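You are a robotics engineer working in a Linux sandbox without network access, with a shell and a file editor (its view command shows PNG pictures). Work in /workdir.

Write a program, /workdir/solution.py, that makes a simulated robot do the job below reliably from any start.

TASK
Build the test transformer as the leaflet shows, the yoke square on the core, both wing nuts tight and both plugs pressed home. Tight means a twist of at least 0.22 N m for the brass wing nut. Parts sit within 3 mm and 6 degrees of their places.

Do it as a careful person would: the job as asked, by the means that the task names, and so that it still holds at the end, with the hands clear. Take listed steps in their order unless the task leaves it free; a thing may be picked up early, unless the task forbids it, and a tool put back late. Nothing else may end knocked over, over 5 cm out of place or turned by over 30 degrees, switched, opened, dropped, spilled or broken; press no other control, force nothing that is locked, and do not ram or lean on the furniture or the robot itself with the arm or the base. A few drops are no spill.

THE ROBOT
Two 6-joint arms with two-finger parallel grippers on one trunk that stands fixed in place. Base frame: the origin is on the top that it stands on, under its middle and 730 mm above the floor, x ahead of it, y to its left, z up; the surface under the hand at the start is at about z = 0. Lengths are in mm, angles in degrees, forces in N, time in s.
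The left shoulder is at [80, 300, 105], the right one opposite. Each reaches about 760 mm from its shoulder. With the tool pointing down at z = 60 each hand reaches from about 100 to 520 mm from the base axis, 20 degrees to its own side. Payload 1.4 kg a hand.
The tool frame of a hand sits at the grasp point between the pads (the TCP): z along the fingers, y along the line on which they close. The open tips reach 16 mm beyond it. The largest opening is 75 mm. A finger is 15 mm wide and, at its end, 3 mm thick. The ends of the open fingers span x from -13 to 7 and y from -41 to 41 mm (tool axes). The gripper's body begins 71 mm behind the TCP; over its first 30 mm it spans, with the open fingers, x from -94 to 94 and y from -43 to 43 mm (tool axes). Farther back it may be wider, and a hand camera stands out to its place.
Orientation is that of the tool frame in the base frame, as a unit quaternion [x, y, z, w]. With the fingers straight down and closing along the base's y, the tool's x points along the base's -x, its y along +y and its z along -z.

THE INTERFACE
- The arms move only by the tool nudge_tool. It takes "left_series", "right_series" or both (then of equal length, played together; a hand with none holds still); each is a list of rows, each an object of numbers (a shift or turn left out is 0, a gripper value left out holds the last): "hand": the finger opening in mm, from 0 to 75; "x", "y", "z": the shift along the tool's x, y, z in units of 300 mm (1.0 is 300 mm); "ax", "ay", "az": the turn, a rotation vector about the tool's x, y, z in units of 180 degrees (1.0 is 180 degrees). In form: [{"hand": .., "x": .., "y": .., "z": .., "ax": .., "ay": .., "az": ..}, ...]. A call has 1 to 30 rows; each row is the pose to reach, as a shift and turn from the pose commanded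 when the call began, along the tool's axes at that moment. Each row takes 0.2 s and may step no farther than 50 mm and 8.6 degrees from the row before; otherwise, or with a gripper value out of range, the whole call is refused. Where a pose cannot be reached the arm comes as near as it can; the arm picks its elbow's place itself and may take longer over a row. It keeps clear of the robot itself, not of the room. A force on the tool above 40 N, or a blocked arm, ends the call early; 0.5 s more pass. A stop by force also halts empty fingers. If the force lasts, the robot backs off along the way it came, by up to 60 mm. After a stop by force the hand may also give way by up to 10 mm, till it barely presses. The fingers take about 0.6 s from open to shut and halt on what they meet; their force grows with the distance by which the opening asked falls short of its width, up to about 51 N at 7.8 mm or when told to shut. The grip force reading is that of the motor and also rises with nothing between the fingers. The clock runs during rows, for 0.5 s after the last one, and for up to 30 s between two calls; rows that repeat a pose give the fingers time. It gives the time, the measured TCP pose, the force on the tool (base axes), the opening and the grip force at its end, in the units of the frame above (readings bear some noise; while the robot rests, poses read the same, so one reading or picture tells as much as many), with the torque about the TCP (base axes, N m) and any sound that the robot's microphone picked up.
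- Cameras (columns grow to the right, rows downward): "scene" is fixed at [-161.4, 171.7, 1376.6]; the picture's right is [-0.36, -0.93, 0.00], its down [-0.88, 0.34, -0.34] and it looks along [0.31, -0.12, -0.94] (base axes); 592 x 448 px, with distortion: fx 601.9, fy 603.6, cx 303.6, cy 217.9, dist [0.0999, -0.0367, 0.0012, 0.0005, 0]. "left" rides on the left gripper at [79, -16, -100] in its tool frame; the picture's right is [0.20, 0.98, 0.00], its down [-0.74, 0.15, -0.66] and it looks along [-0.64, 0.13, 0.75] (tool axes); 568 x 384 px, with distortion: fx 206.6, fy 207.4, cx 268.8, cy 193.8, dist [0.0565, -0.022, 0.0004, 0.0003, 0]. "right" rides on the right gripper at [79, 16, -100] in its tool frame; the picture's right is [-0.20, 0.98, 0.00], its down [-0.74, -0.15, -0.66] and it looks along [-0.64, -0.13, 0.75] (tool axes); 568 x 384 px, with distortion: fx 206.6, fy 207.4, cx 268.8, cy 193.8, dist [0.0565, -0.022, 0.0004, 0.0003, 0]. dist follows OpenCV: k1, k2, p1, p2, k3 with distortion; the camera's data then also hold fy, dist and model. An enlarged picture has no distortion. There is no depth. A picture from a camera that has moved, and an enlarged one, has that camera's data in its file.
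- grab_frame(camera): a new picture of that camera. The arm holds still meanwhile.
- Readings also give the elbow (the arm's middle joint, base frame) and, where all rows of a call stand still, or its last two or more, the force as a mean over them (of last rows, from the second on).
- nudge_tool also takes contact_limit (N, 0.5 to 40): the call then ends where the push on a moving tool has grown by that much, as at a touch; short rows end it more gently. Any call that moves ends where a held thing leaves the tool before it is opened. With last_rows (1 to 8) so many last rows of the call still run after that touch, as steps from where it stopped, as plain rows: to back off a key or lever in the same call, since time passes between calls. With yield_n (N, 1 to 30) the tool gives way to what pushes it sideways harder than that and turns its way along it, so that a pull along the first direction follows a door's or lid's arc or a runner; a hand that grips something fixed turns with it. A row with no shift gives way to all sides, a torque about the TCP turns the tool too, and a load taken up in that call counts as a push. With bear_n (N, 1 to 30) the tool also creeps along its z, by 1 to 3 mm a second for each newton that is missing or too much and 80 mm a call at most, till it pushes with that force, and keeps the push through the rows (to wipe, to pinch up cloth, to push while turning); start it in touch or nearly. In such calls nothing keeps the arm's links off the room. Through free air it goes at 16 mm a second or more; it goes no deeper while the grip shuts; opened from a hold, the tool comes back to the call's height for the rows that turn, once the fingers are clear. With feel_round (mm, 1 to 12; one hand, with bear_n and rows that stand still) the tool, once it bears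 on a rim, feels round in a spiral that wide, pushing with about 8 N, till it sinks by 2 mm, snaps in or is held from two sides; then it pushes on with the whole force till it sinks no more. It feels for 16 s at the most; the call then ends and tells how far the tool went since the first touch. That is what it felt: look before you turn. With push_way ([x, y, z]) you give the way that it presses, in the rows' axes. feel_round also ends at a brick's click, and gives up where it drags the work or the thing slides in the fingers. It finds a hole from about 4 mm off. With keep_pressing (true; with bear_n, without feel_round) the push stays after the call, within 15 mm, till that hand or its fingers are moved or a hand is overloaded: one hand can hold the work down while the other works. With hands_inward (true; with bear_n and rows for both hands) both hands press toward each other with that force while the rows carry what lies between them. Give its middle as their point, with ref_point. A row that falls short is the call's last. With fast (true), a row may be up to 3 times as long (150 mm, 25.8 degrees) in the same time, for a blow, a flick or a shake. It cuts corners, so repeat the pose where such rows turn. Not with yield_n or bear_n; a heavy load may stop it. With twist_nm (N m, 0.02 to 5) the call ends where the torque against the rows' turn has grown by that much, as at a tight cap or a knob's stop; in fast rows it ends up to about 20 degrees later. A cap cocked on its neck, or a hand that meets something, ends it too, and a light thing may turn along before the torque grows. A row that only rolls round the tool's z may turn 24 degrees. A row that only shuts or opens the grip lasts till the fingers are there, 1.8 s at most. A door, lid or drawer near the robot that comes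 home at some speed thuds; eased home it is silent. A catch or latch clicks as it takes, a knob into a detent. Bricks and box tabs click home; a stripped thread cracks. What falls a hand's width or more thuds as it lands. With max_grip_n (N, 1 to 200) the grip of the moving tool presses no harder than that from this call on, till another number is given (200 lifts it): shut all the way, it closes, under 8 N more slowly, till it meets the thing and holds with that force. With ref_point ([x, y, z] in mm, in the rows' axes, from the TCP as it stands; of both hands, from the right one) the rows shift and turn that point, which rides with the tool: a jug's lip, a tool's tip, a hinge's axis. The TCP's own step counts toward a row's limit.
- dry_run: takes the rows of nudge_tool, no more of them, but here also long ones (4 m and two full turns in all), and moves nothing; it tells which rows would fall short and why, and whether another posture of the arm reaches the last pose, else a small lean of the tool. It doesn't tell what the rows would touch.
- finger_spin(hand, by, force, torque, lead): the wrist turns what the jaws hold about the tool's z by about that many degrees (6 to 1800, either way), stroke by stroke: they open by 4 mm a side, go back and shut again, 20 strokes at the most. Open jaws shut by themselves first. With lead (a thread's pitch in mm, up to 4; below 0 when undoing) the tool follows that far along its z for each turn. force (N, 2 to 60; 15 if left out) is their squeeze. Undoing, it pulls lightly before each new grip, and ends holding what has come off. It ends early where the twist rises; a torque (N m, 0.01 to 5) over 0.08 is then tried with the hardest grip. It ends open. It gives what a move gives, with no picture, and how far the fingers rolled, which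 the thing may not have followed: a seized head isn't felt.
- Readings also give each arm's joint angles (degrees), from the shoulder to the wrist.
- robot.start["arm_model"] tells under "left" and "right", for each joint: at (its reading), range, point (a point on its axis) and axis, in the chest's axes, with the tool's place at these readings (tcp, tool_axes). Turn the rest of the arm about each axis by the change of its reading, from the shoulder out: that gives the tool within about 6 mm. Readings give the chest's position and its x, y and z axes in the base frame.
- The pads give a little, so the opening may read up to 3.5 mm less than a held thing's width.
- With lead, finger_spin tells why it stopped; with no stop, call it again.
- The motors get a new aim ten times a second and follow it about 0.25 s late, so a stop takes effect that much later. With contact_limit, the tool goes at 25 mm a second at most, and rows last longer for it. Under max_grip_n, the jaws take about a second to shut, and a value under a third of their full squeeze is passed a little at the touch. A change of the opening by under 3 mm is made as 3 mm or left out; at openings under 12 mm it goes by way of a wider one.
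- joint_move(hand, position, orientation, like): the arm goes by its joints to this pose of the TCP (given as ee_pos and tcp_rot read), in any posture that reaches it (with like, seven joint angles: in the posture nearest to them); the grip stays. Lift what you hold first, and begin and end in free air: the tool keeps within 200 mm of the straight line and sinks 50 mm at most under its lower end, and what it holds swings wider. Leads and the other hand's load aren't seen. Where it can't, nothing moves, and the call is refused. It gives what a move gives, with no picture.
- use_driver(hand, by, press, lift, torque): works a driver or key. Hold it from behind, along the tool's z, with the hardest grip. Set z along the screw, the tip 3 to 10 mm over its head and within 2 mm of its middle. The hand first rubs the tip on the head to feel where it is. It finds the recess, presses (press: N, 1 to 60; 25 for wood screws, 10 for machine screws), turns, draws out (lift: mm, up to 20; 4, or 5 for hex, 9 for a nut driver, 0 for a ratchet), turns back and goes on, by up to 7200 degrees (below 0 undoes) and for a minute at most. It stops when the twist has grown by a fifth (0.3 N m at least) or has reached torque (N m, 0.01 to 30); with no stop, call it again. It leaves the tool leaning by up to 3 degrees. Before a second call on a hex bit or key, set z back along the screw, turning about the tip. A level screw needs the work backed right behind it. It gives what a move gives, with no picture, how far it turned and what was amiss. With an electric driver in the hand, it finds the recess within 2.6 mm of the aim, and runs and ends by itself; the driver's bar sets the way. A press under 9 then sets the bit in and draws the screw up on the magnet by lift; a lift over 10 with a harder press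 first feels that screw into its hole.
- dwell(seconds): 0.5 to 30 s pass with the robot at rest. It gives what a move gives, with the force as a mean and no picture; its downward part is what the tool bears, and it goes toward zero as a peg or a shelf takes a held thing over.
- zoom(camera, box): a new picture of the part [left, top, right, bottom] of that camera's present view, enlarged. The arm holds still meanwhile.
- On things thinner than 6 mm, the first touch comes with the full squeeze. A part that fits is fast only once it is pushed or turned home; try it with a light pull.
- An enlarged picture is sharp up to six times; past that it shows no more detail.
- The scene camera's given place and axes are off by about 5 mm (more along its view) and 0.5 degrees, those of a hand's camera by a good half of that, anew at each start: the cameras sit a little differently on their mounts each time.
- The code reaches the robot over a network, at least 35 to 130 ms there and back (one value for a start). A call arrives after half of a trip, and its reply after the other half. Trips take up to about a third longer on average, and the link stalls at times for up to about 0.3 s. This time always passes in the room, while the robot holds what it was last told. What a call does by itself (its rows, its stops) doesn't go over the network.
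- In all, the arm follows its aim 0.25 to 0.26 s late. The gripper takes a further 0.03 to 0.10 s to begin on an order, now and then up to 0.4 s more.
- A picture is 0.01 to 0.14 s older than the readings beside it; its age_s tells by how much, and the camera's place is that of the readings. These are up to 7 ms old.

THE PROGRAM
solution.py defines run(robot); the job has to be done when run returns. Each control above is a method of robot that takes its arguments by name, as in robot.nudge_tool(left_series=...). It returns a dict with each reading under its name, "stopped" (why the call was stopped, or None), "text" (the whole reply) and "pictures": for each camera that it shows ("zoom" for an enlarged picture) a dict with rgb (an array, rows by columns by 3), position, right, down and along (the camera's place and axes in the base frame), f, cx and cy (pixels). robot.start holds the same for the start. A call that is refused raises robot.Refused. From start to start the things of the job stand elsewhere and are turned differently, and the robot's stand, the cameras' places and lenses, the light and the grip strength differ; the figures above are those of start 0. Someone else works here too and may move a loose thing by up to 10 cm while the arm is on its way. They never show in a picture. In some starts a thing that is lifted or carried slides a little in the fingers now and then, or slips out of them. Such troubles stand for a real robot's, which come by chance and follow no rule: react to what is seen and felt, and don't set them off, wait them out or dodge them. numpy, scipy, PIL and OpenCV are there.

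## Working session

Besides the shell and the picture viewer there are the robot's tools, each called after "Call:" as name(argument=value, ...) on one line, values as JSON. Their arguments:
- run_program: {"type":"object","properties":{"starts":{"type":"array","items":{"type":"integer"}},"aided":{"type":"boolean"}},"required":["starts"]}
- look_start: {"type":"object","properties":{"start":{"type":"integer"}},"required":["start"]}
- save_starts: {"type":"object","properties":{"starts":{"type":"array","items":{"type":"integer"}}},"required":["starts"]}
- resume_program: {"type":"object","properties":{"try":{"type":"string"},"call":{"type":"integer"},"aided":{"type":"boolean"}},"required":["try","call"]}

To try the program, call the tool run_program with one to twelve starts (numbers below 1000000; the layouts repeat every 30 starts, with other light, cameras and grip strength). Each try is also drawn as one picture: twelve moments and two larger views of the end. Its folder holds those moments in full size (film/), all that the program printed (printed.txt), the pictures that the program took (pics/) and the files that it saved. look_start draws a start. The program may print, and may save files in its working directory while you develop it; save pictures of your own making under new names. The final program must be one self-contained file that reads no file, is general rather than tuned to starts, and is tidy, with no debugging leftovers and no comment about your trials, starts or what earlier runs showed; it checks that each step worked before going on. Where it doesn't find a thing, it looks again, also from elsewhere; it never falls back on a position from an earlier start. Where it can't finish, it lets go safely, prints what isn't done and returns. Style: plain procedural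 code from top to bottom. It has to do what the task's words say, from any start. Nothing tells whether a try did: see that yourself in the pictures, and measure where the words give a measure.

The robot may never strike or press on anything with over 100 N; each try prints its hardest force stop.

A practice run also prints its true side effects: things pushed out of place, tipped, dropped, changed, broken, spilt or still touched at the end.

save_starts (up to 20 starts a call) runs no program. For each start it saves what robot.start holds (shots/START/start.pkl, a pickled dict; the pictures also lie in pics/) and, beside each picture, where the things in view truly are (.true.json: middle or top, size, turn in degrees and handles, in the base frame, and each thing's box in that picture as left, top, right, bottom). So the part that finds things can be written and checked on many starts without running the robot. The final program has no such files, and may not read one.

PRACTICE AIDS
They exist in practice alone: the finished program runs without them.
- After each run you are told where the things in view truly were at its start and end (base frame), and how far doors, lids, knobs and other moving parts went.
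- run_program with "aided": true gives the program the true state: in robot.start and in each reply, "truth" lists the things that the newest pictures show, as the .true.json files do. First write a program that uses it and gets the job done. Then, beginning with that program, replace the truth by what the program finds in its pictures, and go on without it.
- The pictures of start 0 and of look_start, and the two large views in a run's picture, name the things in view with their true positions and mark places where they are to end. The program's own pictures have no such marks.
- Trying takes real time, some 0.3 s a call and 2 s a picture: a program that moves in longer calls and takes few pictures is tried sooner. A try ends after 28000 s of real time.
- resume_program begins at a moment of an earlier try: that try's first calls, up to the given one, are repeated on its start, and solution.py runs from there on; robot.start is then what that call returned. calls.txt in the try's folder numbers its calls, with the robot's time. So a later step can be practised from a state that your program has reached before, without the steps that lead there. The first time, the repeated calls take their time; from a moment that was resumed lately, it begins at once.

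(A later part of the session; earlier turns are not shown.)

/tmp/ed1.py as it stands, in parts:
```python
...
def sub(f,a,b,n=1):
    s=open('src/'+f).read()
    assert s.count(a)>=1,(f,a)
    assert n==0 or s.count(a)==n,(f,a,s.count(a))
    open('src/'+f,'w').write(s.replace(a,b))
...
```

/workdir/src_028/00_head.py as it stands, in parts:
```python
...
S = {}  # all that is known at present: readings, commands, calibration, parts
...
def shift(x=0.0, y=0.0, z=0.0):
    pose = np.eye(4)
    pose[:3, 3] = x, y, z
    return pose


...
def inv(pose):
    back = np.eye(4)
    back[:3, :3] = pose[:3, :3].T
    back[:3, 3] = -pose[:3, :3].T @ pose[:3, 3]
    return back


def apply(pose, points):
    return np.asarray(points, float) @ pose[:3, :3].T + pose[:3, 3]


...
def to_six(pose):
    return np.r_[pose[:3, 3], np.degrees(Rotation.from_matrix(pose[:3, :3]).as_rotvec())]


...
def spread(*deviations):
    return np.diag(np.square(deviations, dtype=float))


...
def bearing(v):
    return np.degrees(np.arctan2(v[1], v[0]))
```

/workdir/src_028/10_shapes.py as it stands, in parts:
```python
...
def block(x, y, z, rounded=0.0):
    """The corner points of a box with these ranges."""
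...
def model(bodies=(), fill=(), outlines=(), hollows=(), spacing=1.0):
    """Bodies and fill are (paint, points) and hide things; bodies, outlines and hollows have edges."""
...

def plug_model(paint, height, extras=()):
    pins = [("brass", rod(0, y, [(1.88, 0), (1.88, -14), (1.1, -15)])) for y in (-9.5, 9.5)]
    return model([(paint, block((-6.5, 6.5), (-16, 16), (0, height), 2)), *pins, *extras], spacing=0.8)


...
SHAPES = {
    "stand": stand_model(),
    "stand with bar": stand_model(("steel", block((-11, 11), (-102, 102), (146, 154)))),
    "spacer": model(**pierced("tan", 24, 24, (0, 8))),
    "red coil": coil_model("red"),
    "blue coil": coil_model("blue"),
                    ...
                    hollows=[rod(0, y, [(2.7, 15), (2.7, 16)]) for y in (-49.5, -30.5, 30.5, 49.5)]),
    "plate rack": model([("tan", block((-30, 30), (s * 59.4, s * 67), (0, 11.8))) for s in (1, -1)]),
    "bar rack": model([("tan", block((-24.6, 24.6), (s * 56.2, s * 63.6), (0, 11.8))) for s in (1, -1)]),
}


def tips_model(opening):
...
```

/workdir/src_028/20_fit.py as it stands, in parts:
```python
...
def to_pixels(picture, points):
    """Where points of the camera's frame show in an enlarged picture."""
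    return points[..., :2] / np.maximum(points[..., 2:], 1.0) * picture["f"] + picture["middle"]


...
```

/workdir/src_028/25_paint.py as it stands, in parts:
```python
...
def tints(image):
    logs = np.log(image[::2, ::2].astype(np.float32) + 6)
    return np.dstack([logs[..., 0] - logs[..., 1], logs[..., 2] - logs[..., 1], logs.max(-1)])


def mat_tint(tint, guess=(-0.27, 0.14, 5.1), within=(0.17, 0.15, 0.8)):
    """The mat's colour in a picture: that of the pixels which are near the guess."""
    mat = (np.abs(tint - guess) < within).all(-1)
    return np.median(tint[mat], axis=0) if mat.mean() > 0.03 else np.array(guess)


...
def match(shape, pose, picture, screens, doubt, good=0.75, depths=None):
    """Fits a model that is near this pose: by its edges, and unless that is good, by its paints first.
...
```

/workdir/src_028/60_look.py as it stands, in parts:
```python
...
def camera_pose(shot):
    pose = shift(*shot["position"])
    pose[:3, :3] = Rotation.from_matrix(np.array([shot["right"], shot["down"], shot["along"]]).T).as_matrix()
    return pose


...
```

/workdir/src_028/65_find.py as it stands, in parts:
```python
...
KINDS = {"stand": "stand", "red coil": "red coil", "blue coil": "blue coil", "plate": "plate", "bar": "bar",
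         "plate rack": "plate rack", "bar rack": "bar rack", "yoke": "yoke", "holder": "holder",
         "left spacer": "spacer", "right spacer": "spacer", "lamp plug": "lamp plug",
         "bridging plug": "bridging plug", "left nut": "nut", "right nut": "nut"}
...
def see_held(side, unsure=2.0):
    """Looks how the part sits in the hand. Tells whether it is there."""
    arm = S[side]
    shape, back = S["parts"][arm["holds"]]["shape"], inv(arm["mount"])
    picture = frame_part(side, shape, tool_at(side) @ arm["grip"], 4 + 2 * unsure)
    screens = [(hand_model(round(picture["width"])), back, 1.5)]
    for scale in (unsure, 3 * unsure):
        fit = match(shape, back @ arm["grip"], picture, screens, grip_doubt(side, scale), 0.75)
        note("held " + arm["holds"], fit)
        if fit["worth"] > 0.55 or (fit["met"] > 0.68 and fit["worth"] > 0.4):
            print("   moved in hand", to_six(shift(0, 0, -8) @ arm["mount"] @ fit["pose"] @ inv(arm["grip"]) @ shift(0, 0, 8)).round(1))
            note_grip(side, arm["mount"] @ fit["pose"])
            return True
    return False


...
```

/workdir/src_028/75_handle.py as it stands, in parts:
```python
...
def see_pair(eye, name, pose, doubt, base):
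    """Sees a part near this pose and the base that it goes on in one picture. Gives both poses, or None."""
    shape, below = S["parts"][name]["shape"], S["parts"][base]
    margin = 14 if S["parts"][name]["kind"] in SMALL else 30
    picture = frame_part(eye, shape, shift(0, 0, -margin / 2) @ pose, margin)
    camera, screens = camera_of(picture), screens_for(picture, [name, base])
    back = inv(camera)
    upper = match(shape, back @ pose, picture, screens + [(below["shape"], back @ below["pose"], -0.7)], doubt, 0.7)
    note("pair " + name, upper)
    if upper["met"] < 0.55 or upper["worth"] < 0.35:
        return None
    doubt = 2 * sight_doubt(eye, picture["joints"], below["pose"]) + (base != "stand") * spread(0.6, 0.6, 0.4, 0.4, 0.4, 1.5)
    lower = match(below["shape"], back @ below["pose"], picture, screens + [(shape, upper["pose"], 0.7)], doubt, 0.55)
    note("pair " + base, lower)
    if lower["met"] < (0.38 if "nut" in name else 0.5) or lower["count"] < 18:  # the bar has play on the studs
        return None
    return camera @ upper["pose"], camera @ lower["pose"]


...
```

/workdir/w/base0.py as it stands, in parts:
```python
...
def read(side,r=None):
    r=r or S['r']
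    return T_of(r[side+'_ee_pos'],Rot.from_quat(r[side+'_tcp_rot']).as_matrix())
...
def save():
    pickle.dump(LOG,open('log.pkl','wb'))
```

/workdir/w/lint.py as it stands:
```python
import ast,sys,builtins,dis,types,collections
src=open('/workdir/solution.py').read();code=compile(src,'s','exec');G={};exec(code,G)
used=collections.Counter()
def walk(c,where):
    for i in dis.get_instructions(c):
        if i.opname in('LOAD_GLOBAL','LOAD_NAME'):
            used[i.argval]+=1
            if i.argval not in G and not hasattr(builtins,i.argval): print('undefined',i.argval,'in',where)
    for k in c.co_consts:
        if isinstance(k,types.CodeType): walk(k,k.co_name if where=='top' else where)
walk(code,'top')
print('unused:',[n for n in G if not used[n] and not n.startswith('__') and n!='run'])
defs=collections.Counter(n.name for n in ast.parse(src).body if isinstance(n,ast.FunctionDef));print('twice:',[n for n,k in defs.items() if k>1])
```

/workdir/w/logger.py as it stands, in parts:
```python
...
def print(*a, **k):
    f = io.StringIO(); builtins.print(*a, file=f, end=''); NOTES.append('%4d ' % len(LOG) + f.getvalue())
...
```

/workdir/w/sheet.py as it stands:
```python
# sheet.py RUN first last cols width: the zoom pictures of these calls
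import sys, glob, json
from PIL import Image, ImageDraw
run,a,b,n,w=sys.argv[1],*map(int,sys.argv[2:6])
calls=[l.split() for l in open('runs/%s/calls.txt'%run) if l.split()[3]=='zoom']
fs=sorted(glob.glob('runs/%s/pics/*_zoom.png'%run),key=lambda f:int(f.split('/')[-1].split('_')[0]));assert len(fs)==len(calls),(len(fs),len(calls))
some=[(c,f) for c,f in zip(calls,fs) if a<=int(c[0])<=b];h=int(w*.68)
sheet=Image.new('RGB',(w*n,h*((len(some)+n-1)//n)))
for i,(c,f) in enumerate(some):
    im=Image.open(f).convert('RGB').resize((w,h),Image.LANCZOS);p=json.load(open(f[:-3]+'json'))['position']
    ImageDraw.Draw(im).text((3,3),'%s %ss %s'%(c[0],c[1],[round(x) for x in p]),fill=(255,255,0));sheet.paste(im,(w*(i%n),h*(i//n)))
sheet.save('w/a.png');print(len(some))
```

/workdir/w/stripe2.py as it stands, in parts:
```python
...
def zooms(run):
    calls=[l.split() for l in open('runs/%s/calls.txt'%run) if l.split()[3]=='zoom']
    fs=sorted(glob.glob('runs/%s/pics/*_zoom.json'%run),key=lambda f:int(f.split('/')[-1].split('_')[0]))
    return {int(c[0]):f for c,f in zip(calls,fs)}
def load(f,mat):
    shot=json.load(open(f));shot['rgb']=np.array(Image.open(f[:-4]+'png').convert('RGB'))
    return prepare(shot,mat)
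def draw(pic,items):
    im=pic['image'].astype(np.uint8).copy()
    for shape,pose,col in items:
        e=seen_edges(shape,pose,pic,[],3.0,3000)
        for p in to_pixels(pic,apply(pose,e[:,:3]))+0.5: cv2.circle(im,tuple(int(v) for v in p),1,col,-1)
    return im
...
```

```bash
cd /workdir; python3 - <<'EOF'
exec(open('/tmp/ed1.py').read().split('# 1 match')[0])
sub('10_shapes.py','def plug_model(paint, height, extras=()):','def plug_model(paint, height, extras=(), marks=()):')
sub('10_shapes.py','*pins, *extras], spacing=0.8)','*pins, *extras], hollows=marks, spacing=0.8)')
sub('10_shapes.py','''(0, 11.8))) for s in (1, -1)]),
}
''','''(0, 11.8))) for s in (1, -1)]),
}
# From near, the stripe on the bridging plug's top shows too, and tells its tilt better than its outline does.
NEAR_SHAPES = {**SHAPES, "bridging plug": plug_model("dark", 26, marks=[block((-1.15, 1.15), (-10.1, 10.1), (25, 26))])}
''')
sub('65_find.py','''shape, back = S["parts"][arm["holds"]]["shape"], inv(arm["mount"])''','''shape, back = NEAR_SHAPES[KINDS[arm["holds"]]], inv(arm["mount"])''')
sub('75_handle.py','''shape, below = S["parts"][name]["shape"], S["parts"][base]''','''shape, below = NEAR_SHAPES[KINDS[name]], S["parts"][base]''')
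EOF
diff -r src src_028; grep -n '"shape"\] *=\|shape=' src/*.py; cat runs/028_start259/printed.txt; python3 w/sheet.py 028_start259 190 340 10 200
```

```text
diff -r src/10_shapes.py src_028/10_shapes.py
89c89
< def plug_model(paint, height, extras=(), marks=()):
---
> def plug_model(paint, height, extras=()):
91c91
<     return model([(paint, block((-6.5, 6.5), (-16, 16), (0, height), 2)), *pins, *extras], hollows=marks, spacing=0.8)
---
>     return model([(paint, block((-6.5, 6.5), (-16, 16), (0, height), 2)), *pins, *extras], spacing=0.8)
113,114d112
< # From near, the stripe on the bridging plug's top shows too, and tells its tilt better than its outline does.
< NEAR_SHAPES = {**SHAPES, "bridging plug": plug_model("dark", 26, marks=[block((-1.15, 1.15), (-10.1, 10.1), (25, 26))])}
diff -r src/65_find.py src_028/65_find.py
297c297
<     shape, back = NEAR_SHAPES[KINDS[arm["holds"]]], inv(arm["mount"])
---
>     shape, back = S["parts"][arm["holds"]]["shape"], inv(arm["mount"])
diff -r src/75_handle.py src_028/75_handle.py
293c293
<     shape, below = NEAR_SHAPES[KINDS[name]], S["parts"][base]
---
>     shape, below = S["parts"][name]["shape"], S["parts"][base]
src/65_find.py:34:    stand.update(shape=ANYWHERE, pose=stand_pose(), seat=EYE)
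src/65_find.py:37:    stand["shape"] = SHAPES["stand"]
src/90_build.py:102:            S["parts"]["stand"].update(kind="stand with bar", shape=SHAPES["stand with bar"])
The right spacer has to be taken anew.
The bar has to be placed anew.
The bar has to be placed anew.
The left nut has to be taken anew.
The transformer is built.
63
```

View /workdir/w/a.png

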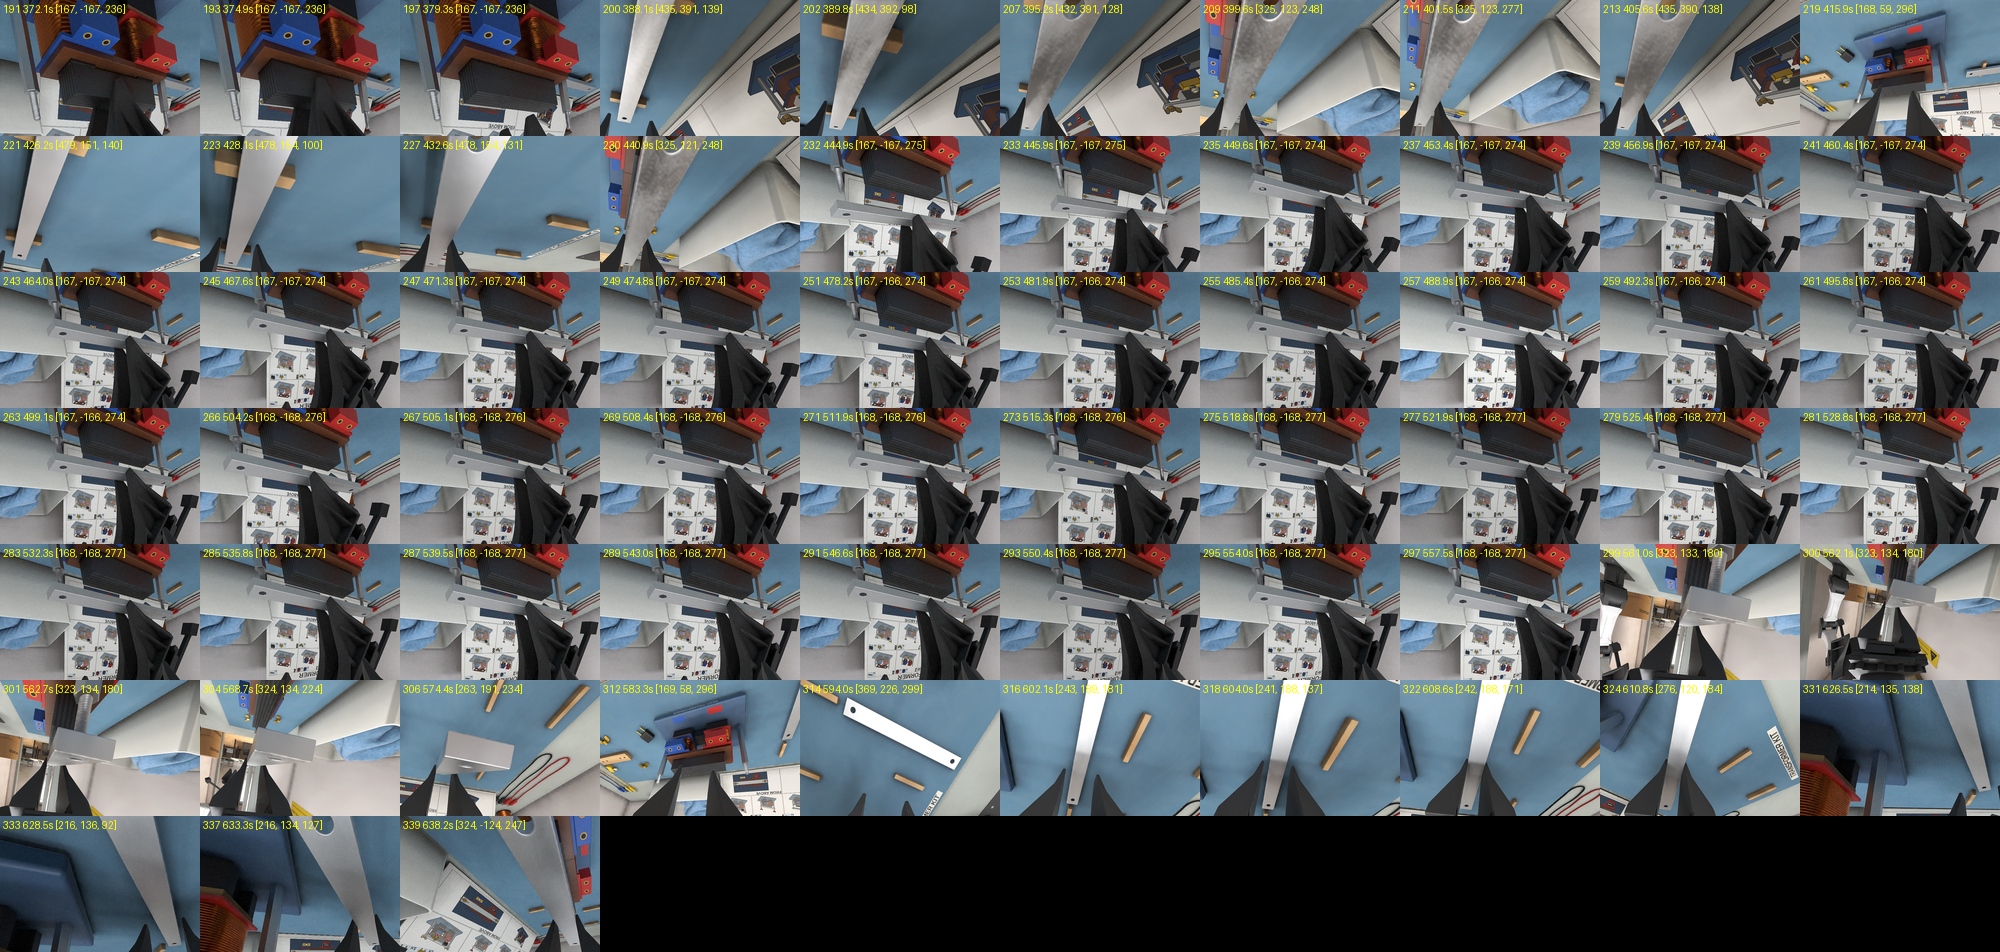

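```bash
cd /workdir; python3 w/sheet.py 028_start259 232 243 4 500
```

```text
7
```

View /workdir/w/a.png

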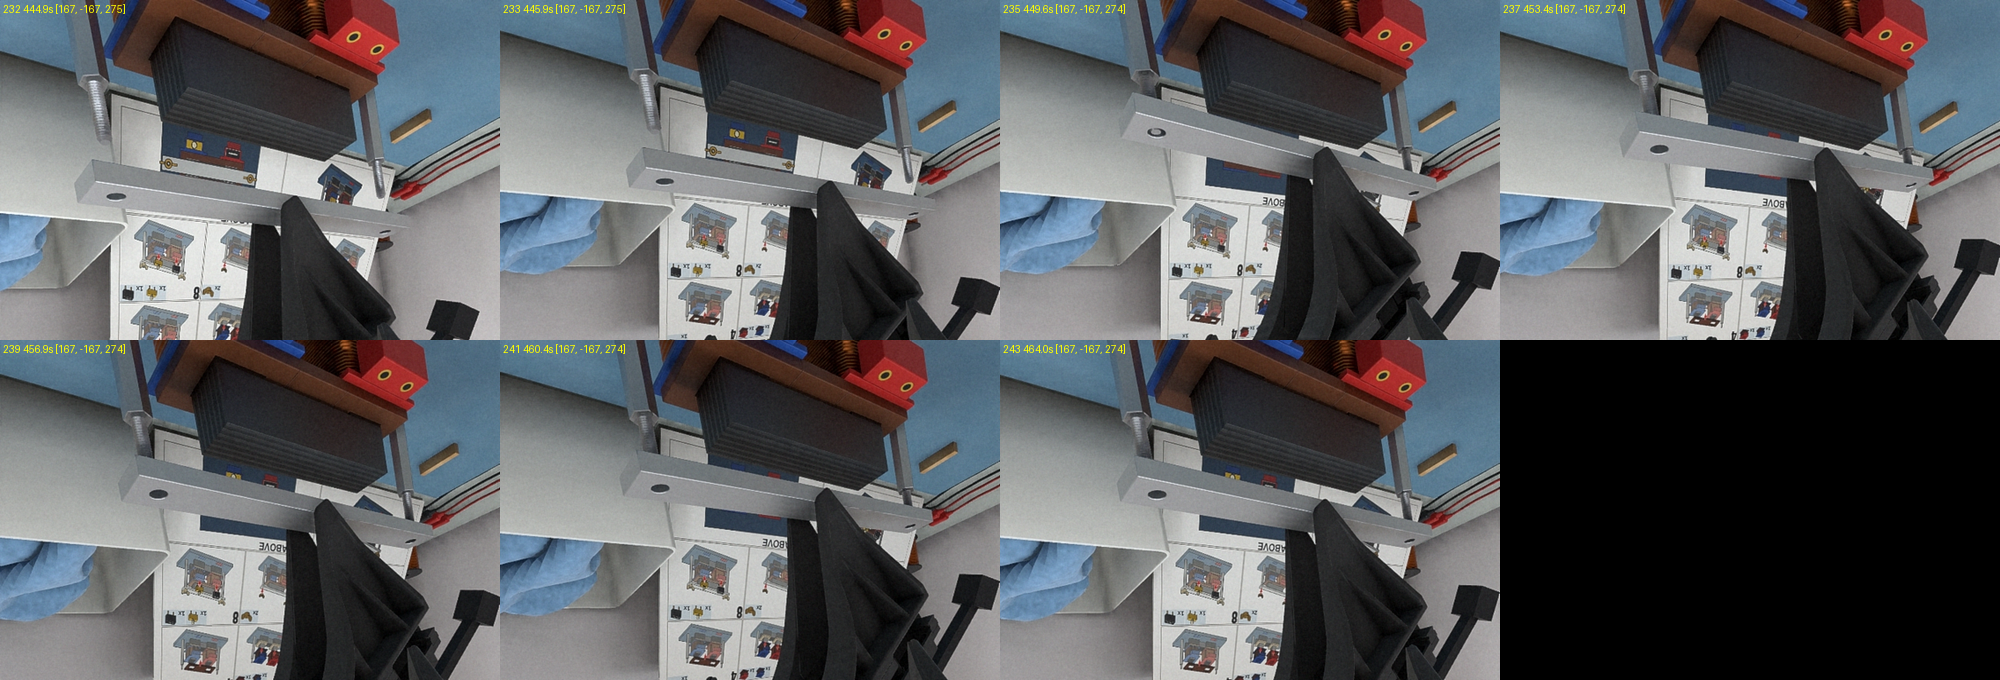

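```bash
cd /workdir; cat > w/bar259.py <<'EOF'
exec(open('w/stripe2.py').read().split("if __name__")[0])
st=pickle.load(open('runs/027_start222/state_205.pkl','rb'));S.update(st)
run='028_start259';Z=zooms(run)
mat=mat_tint(tints(np.array(Image.open('runs/%s/pics/000_right.png'%run).convert('RGB'))))
pic=load(Z[233],mat);k=568/500
# hand-picked: stud tips, pillar shoulders, yoke top corners, sockets
obj=np.array([(0,-90,168),(0,90,168),(0,-90,146),(0,90,146),(-13,-55,146),(-13,55,146),(13,-55,146),(-36.1,32.5,112),(-36.1,51.5,112)],float)
img=np.array([(653,132),(909,182),(645,73),(900,146),(728,81),(885,133),(708,112),(885,34),(908,46)],float);img[:,0]-=500;img*=k
K=np.array([[pic['f'],0,pic['middle'][0]],[0,pic['f'],pic['middle'][1]],[0,0,1]])
ok,r,t=cv2.solvePnP(obj,img,K,None,flags=cv2.SOLVEPNP_SQPNP);P=shift(*t.ravel());P[:3,:3]=cv2.Rodrigues(r)[0]
print(to_pixels(pic,apply(P,obj))-img)
C=camera_pose(json.load(open(Z[233])));W=C@P;print(W[:3,3],bearing(W[:2,0]))
built=[('spacer',shift(0,42,54)),('spacer',shift(0,-42,54)),('red coil',shift(0,42,62)),('blue coil',shift(0,-42,62)),('plate',shift(0,0,112)),('yoke',shift(0,0,120))]
ims=[];B=shift(0,0,180)
for c in [233,235,237,239,241,243,245,247,249,251,253,255]:
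    pic=load(Z[c],mat);C=camera_pose(json.load(open(Z[c])));P=inv(C)@W
    scr=[(SHAPES[n],P@s,.3) for n,s in built]
    fing=model(fill=[('any',block((-18,18),(0,50),(-3,120)))])
    best=None
    for z in (180,168,161):
      for x in(-3,0,3):
        f=match(SHAPES['bar'],P@shift(x,0,z),pic,scr+[(fing,P@shift(0,0,z),0)],spread(3,3,3,3,1.5,2),0.9)
        if best is None or f['met']>best['met']: best=f
    g=match(SHAPES['stand'],P,pic,scr+[(SHAPES['bar'],best['pose'],.7)],spread(2,2,2,1,1,1) if c==233 else spread(.6,.6,.6,.3,.3,.3),0.55)
    if c==233: W=C@g['pose']
    rel=inv(g['pose'])@best['pose']
    print(c,'bar met %.2f n %d stand met %.2f n %d'%(best['met'],best['count'],g['met'],g['count']),to_six(rel),'holes',apply(rel,[(0,-90,0),(0,90,0)]).ravel())
    if len(ims)<6: ims.append(cv2.resize(draw(pic,[(SHAPES['bar'],best['pose'],(0,255,0)),(SHAPES['stand'],g['pose'],(255,255,0))]),None,fx=1.15,fy=1.15))
Image.fromarray(np.vstack([np.hstack(ims[:3]),np.hstack(ims[3:])])).save('w/a.png')
EOF
timeout 400 python3 w/bar259.py
```

```text
[[ 0.6 -0.9]
 [-2.7 -0.6]
 [-1.8  3.2]
 [ 3.   3.1]
 [ 4.3  0.5]
 [ 1.  -3.4]
 [-3.3 -1.6]
 [ 0.4  0.2]
 [-1.5 -0.2]]
[332.1  13.1  11. ] -1.645963759937674
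233 bar met 0.84 n 181 stand met 0.83 n 206 [  3.7   2.7 178.8   1.1   0.4   0.5] holes [  4.4 -87.3 177.    3.   92.7 180.6]
235 bar met 0.86 n 191 stand met 0.80 n 174 [  4.6   3.  160.6   2.7  -0.8   0.3] holes [  5.1 -86.9 156.4   4.1  92.9 164.7]
237 bar met 0.91 n 197 stand met 0.84 n 173 [ -0.4  -0.  163.6  -1.5  -0.2  -0.1] holes [ -0.6 -90.  166.   -0.2  89.9 161.3]
239 bar met 0.88 n 191 stand met 0.84 n 182 [  0.9   2.4 167.5   0.6  -0.2  -1. ] holes [ -0.6 -87.6 166.5   2.5  92.4 168.5]
241 bar met 0.90 n 197 stand met 0.88 n 175 [ -3.5  -0.2 165.2  -0.8   1.1   0.3] holes [ -3.  -90.2 166.5  -4.   89.8 164. ]
243 bar met 0.90 n 195 stand met 0.85 n 178 [  0.9   2.5 167.3   0.7   0.4  -0.6] holes [ -0.1 -87.5 166.2   1.9  92.5 168.5]
245 bar met 0.88 n 183 stand met 0.85 n 161 [  3.3  -1.9 162.2   0.8  -2.6  -0.6] holes [  2.3 -91.9 161.    4.2  88.1 163.4]
247 bar met 0.93 n 192 stand met 0.85 n 172 [  1.7   2.1 162.3  -0.7  -1.4   0.1] holes [  1.8 -87.9 163.5   1.6  92.1 161.1]
249 bar met 0.94 n 194 stand met 0.85 n 178 [  2.4   2.7 162.2  -1.   -1.    0.2] holes [  2.7 -87.3 163.7   2.   92.7 160.7]
251 bar met 0.90 n 187 stand met 0.85 n 189 [  6.8   7.9 165.    1.4  -1.7   0.2] holes [  7.2 -82.  162.8   6.5  97.9 167.2]
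253 bar met 0.92 n 188 stand met 0.88 n 172 [  3.3   2.4 162.7  -0.3  -1.6   0.7] holes [  4.4 -87.6 163.1   2.2  92.4 162.2]
255 bar met 0.88 n 186 stand met 0.86 n 169 [  3.2   2.2 163.    0.5  -2.1  -0.6] holes [  2.2 -87.8 162.2   4.1  92.2 163.9]
```

View /workdir/w/a.png

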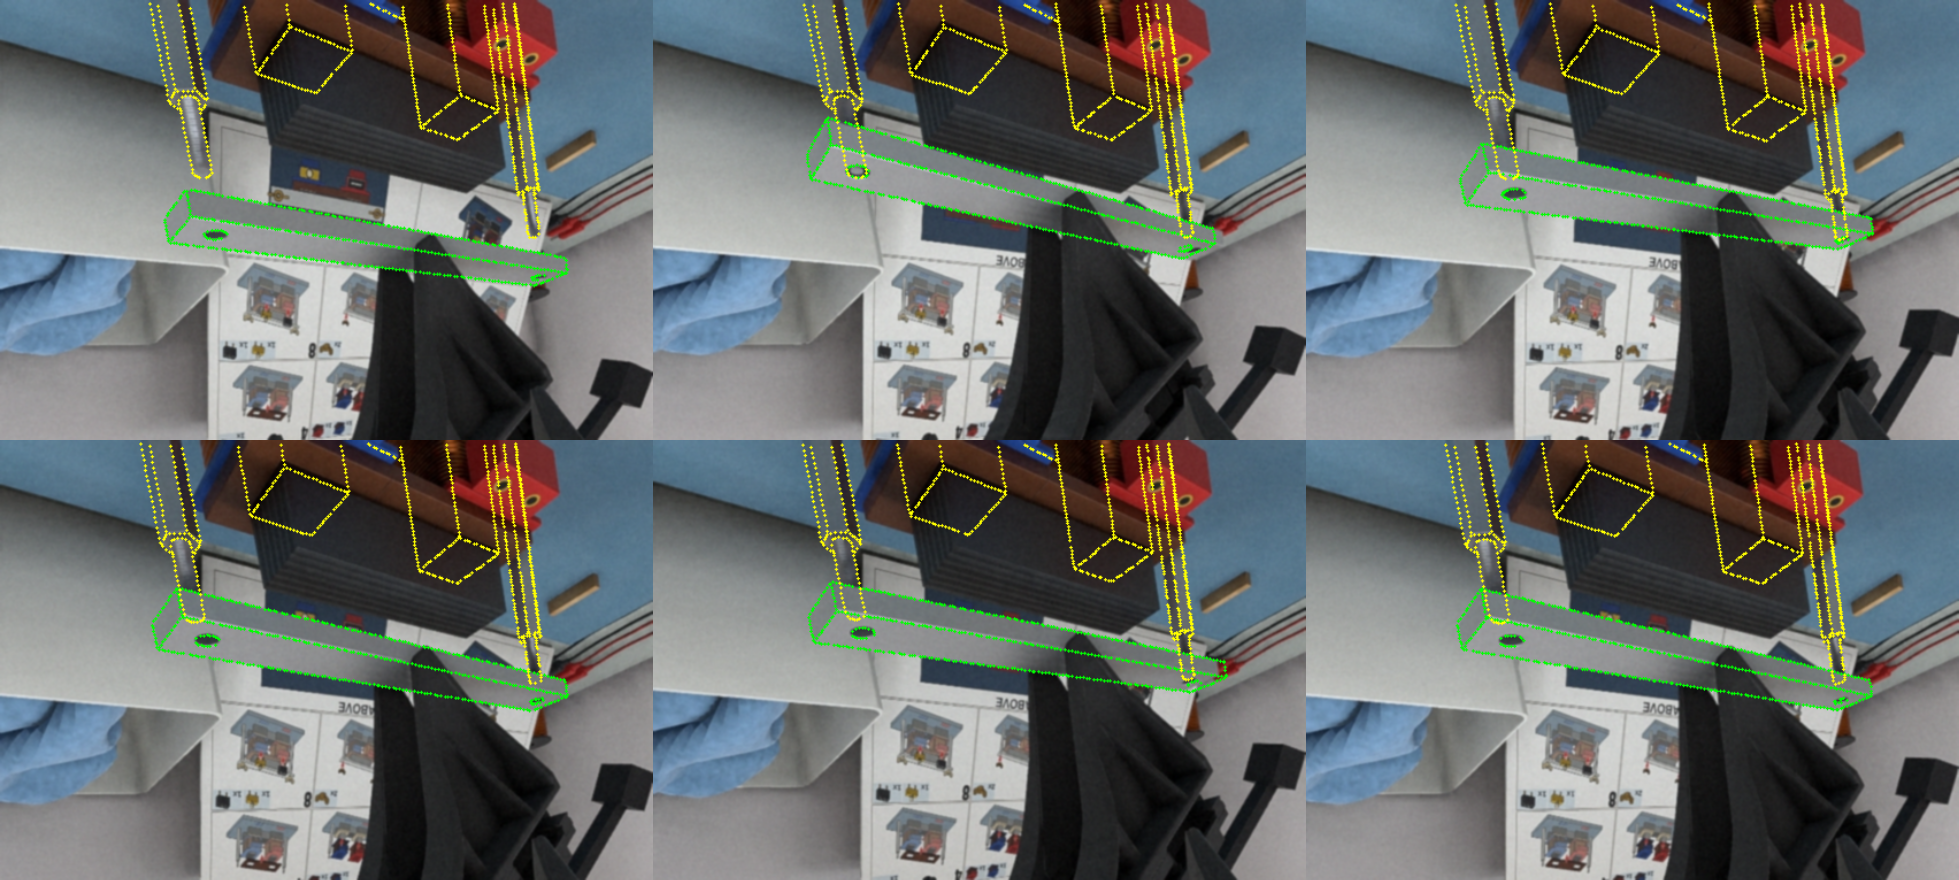

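```bash
cd /workdir; python3 w/final.py; python3 w/lint.py; diff solution.py final_028.py; python3 - <<'EOF'
ns={};exec(open('/workdir/solution.py').read(),ns)
print(len(ns['SHAPES']['bridging plug']['edges']),len(ns['NEAR_SHAPES']['bridging plug']['edges']),[k for k in ns['KINDS'].values() if k not in ns['NEAR_SHAPES']])
EOF
grep -n "note(\|snap(\|open(\|import " solution.py; cp solution.py final_029.py; cp -r src src_029
```

```text
unused: []
twice: []
197c197
< def plug_model(paint, height, extras=(), marks=()):
---
> def plug_model(paint, height, extras=()):
199c199
<     return model([(paint, block((-6.5, 6.5), (-16, 16), (0, height), 2)), *pins, *extras], hollows=marks, spacing=0.8)
---
>     return model([(paint, block((-6.5, 6.5), (-16, 16), (0, height), 2)), *pins, *extras], spacing=0.8)
221,222d220
< # From near, the stripe on the bridging plug's top shows too, and tells its tilt better than its outline does.
< NEAR_SHAPES = {**SHAPES, "bridging plug": plug_model("dark", 26, marks=[block((-1.15, 1.15), (-10.1, 10.1), (25, 26))])}
1415c1413
<     shape, back = NEAR_SHAPES[KINDS[arm["holds"]]], inv(arm["mount"])
---
>     shape, back = S["parts"][arm["holds"]]["shape"], inv(arm["mount"])
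1927c1925
<     shape, below = NEAR_SHAPES[KINDS[name]], S["parts"][base]
---
>     shape, below = S["parts"][name]["shape"], S["parts"][base]
2224 2348 []
7:import re
8:from contextlib import suppress
9:from functools import lru_cache
11:import cv2
12:import numpy as np
13:from scipy.spatial import ConvexHull
14:from scipy.spatial.transform import Rotation
1650:def room_to_open(side, name, tool, width):
1706:    open_to(side, HUB + ROOMY if by_hub and tipping else room_to_open(side, name, tool_at(side), arm["held width"]), 2)
1728:    planned, opening = part["pose"], room_to_open(side, name, part["pose"] @ grip, width)
```

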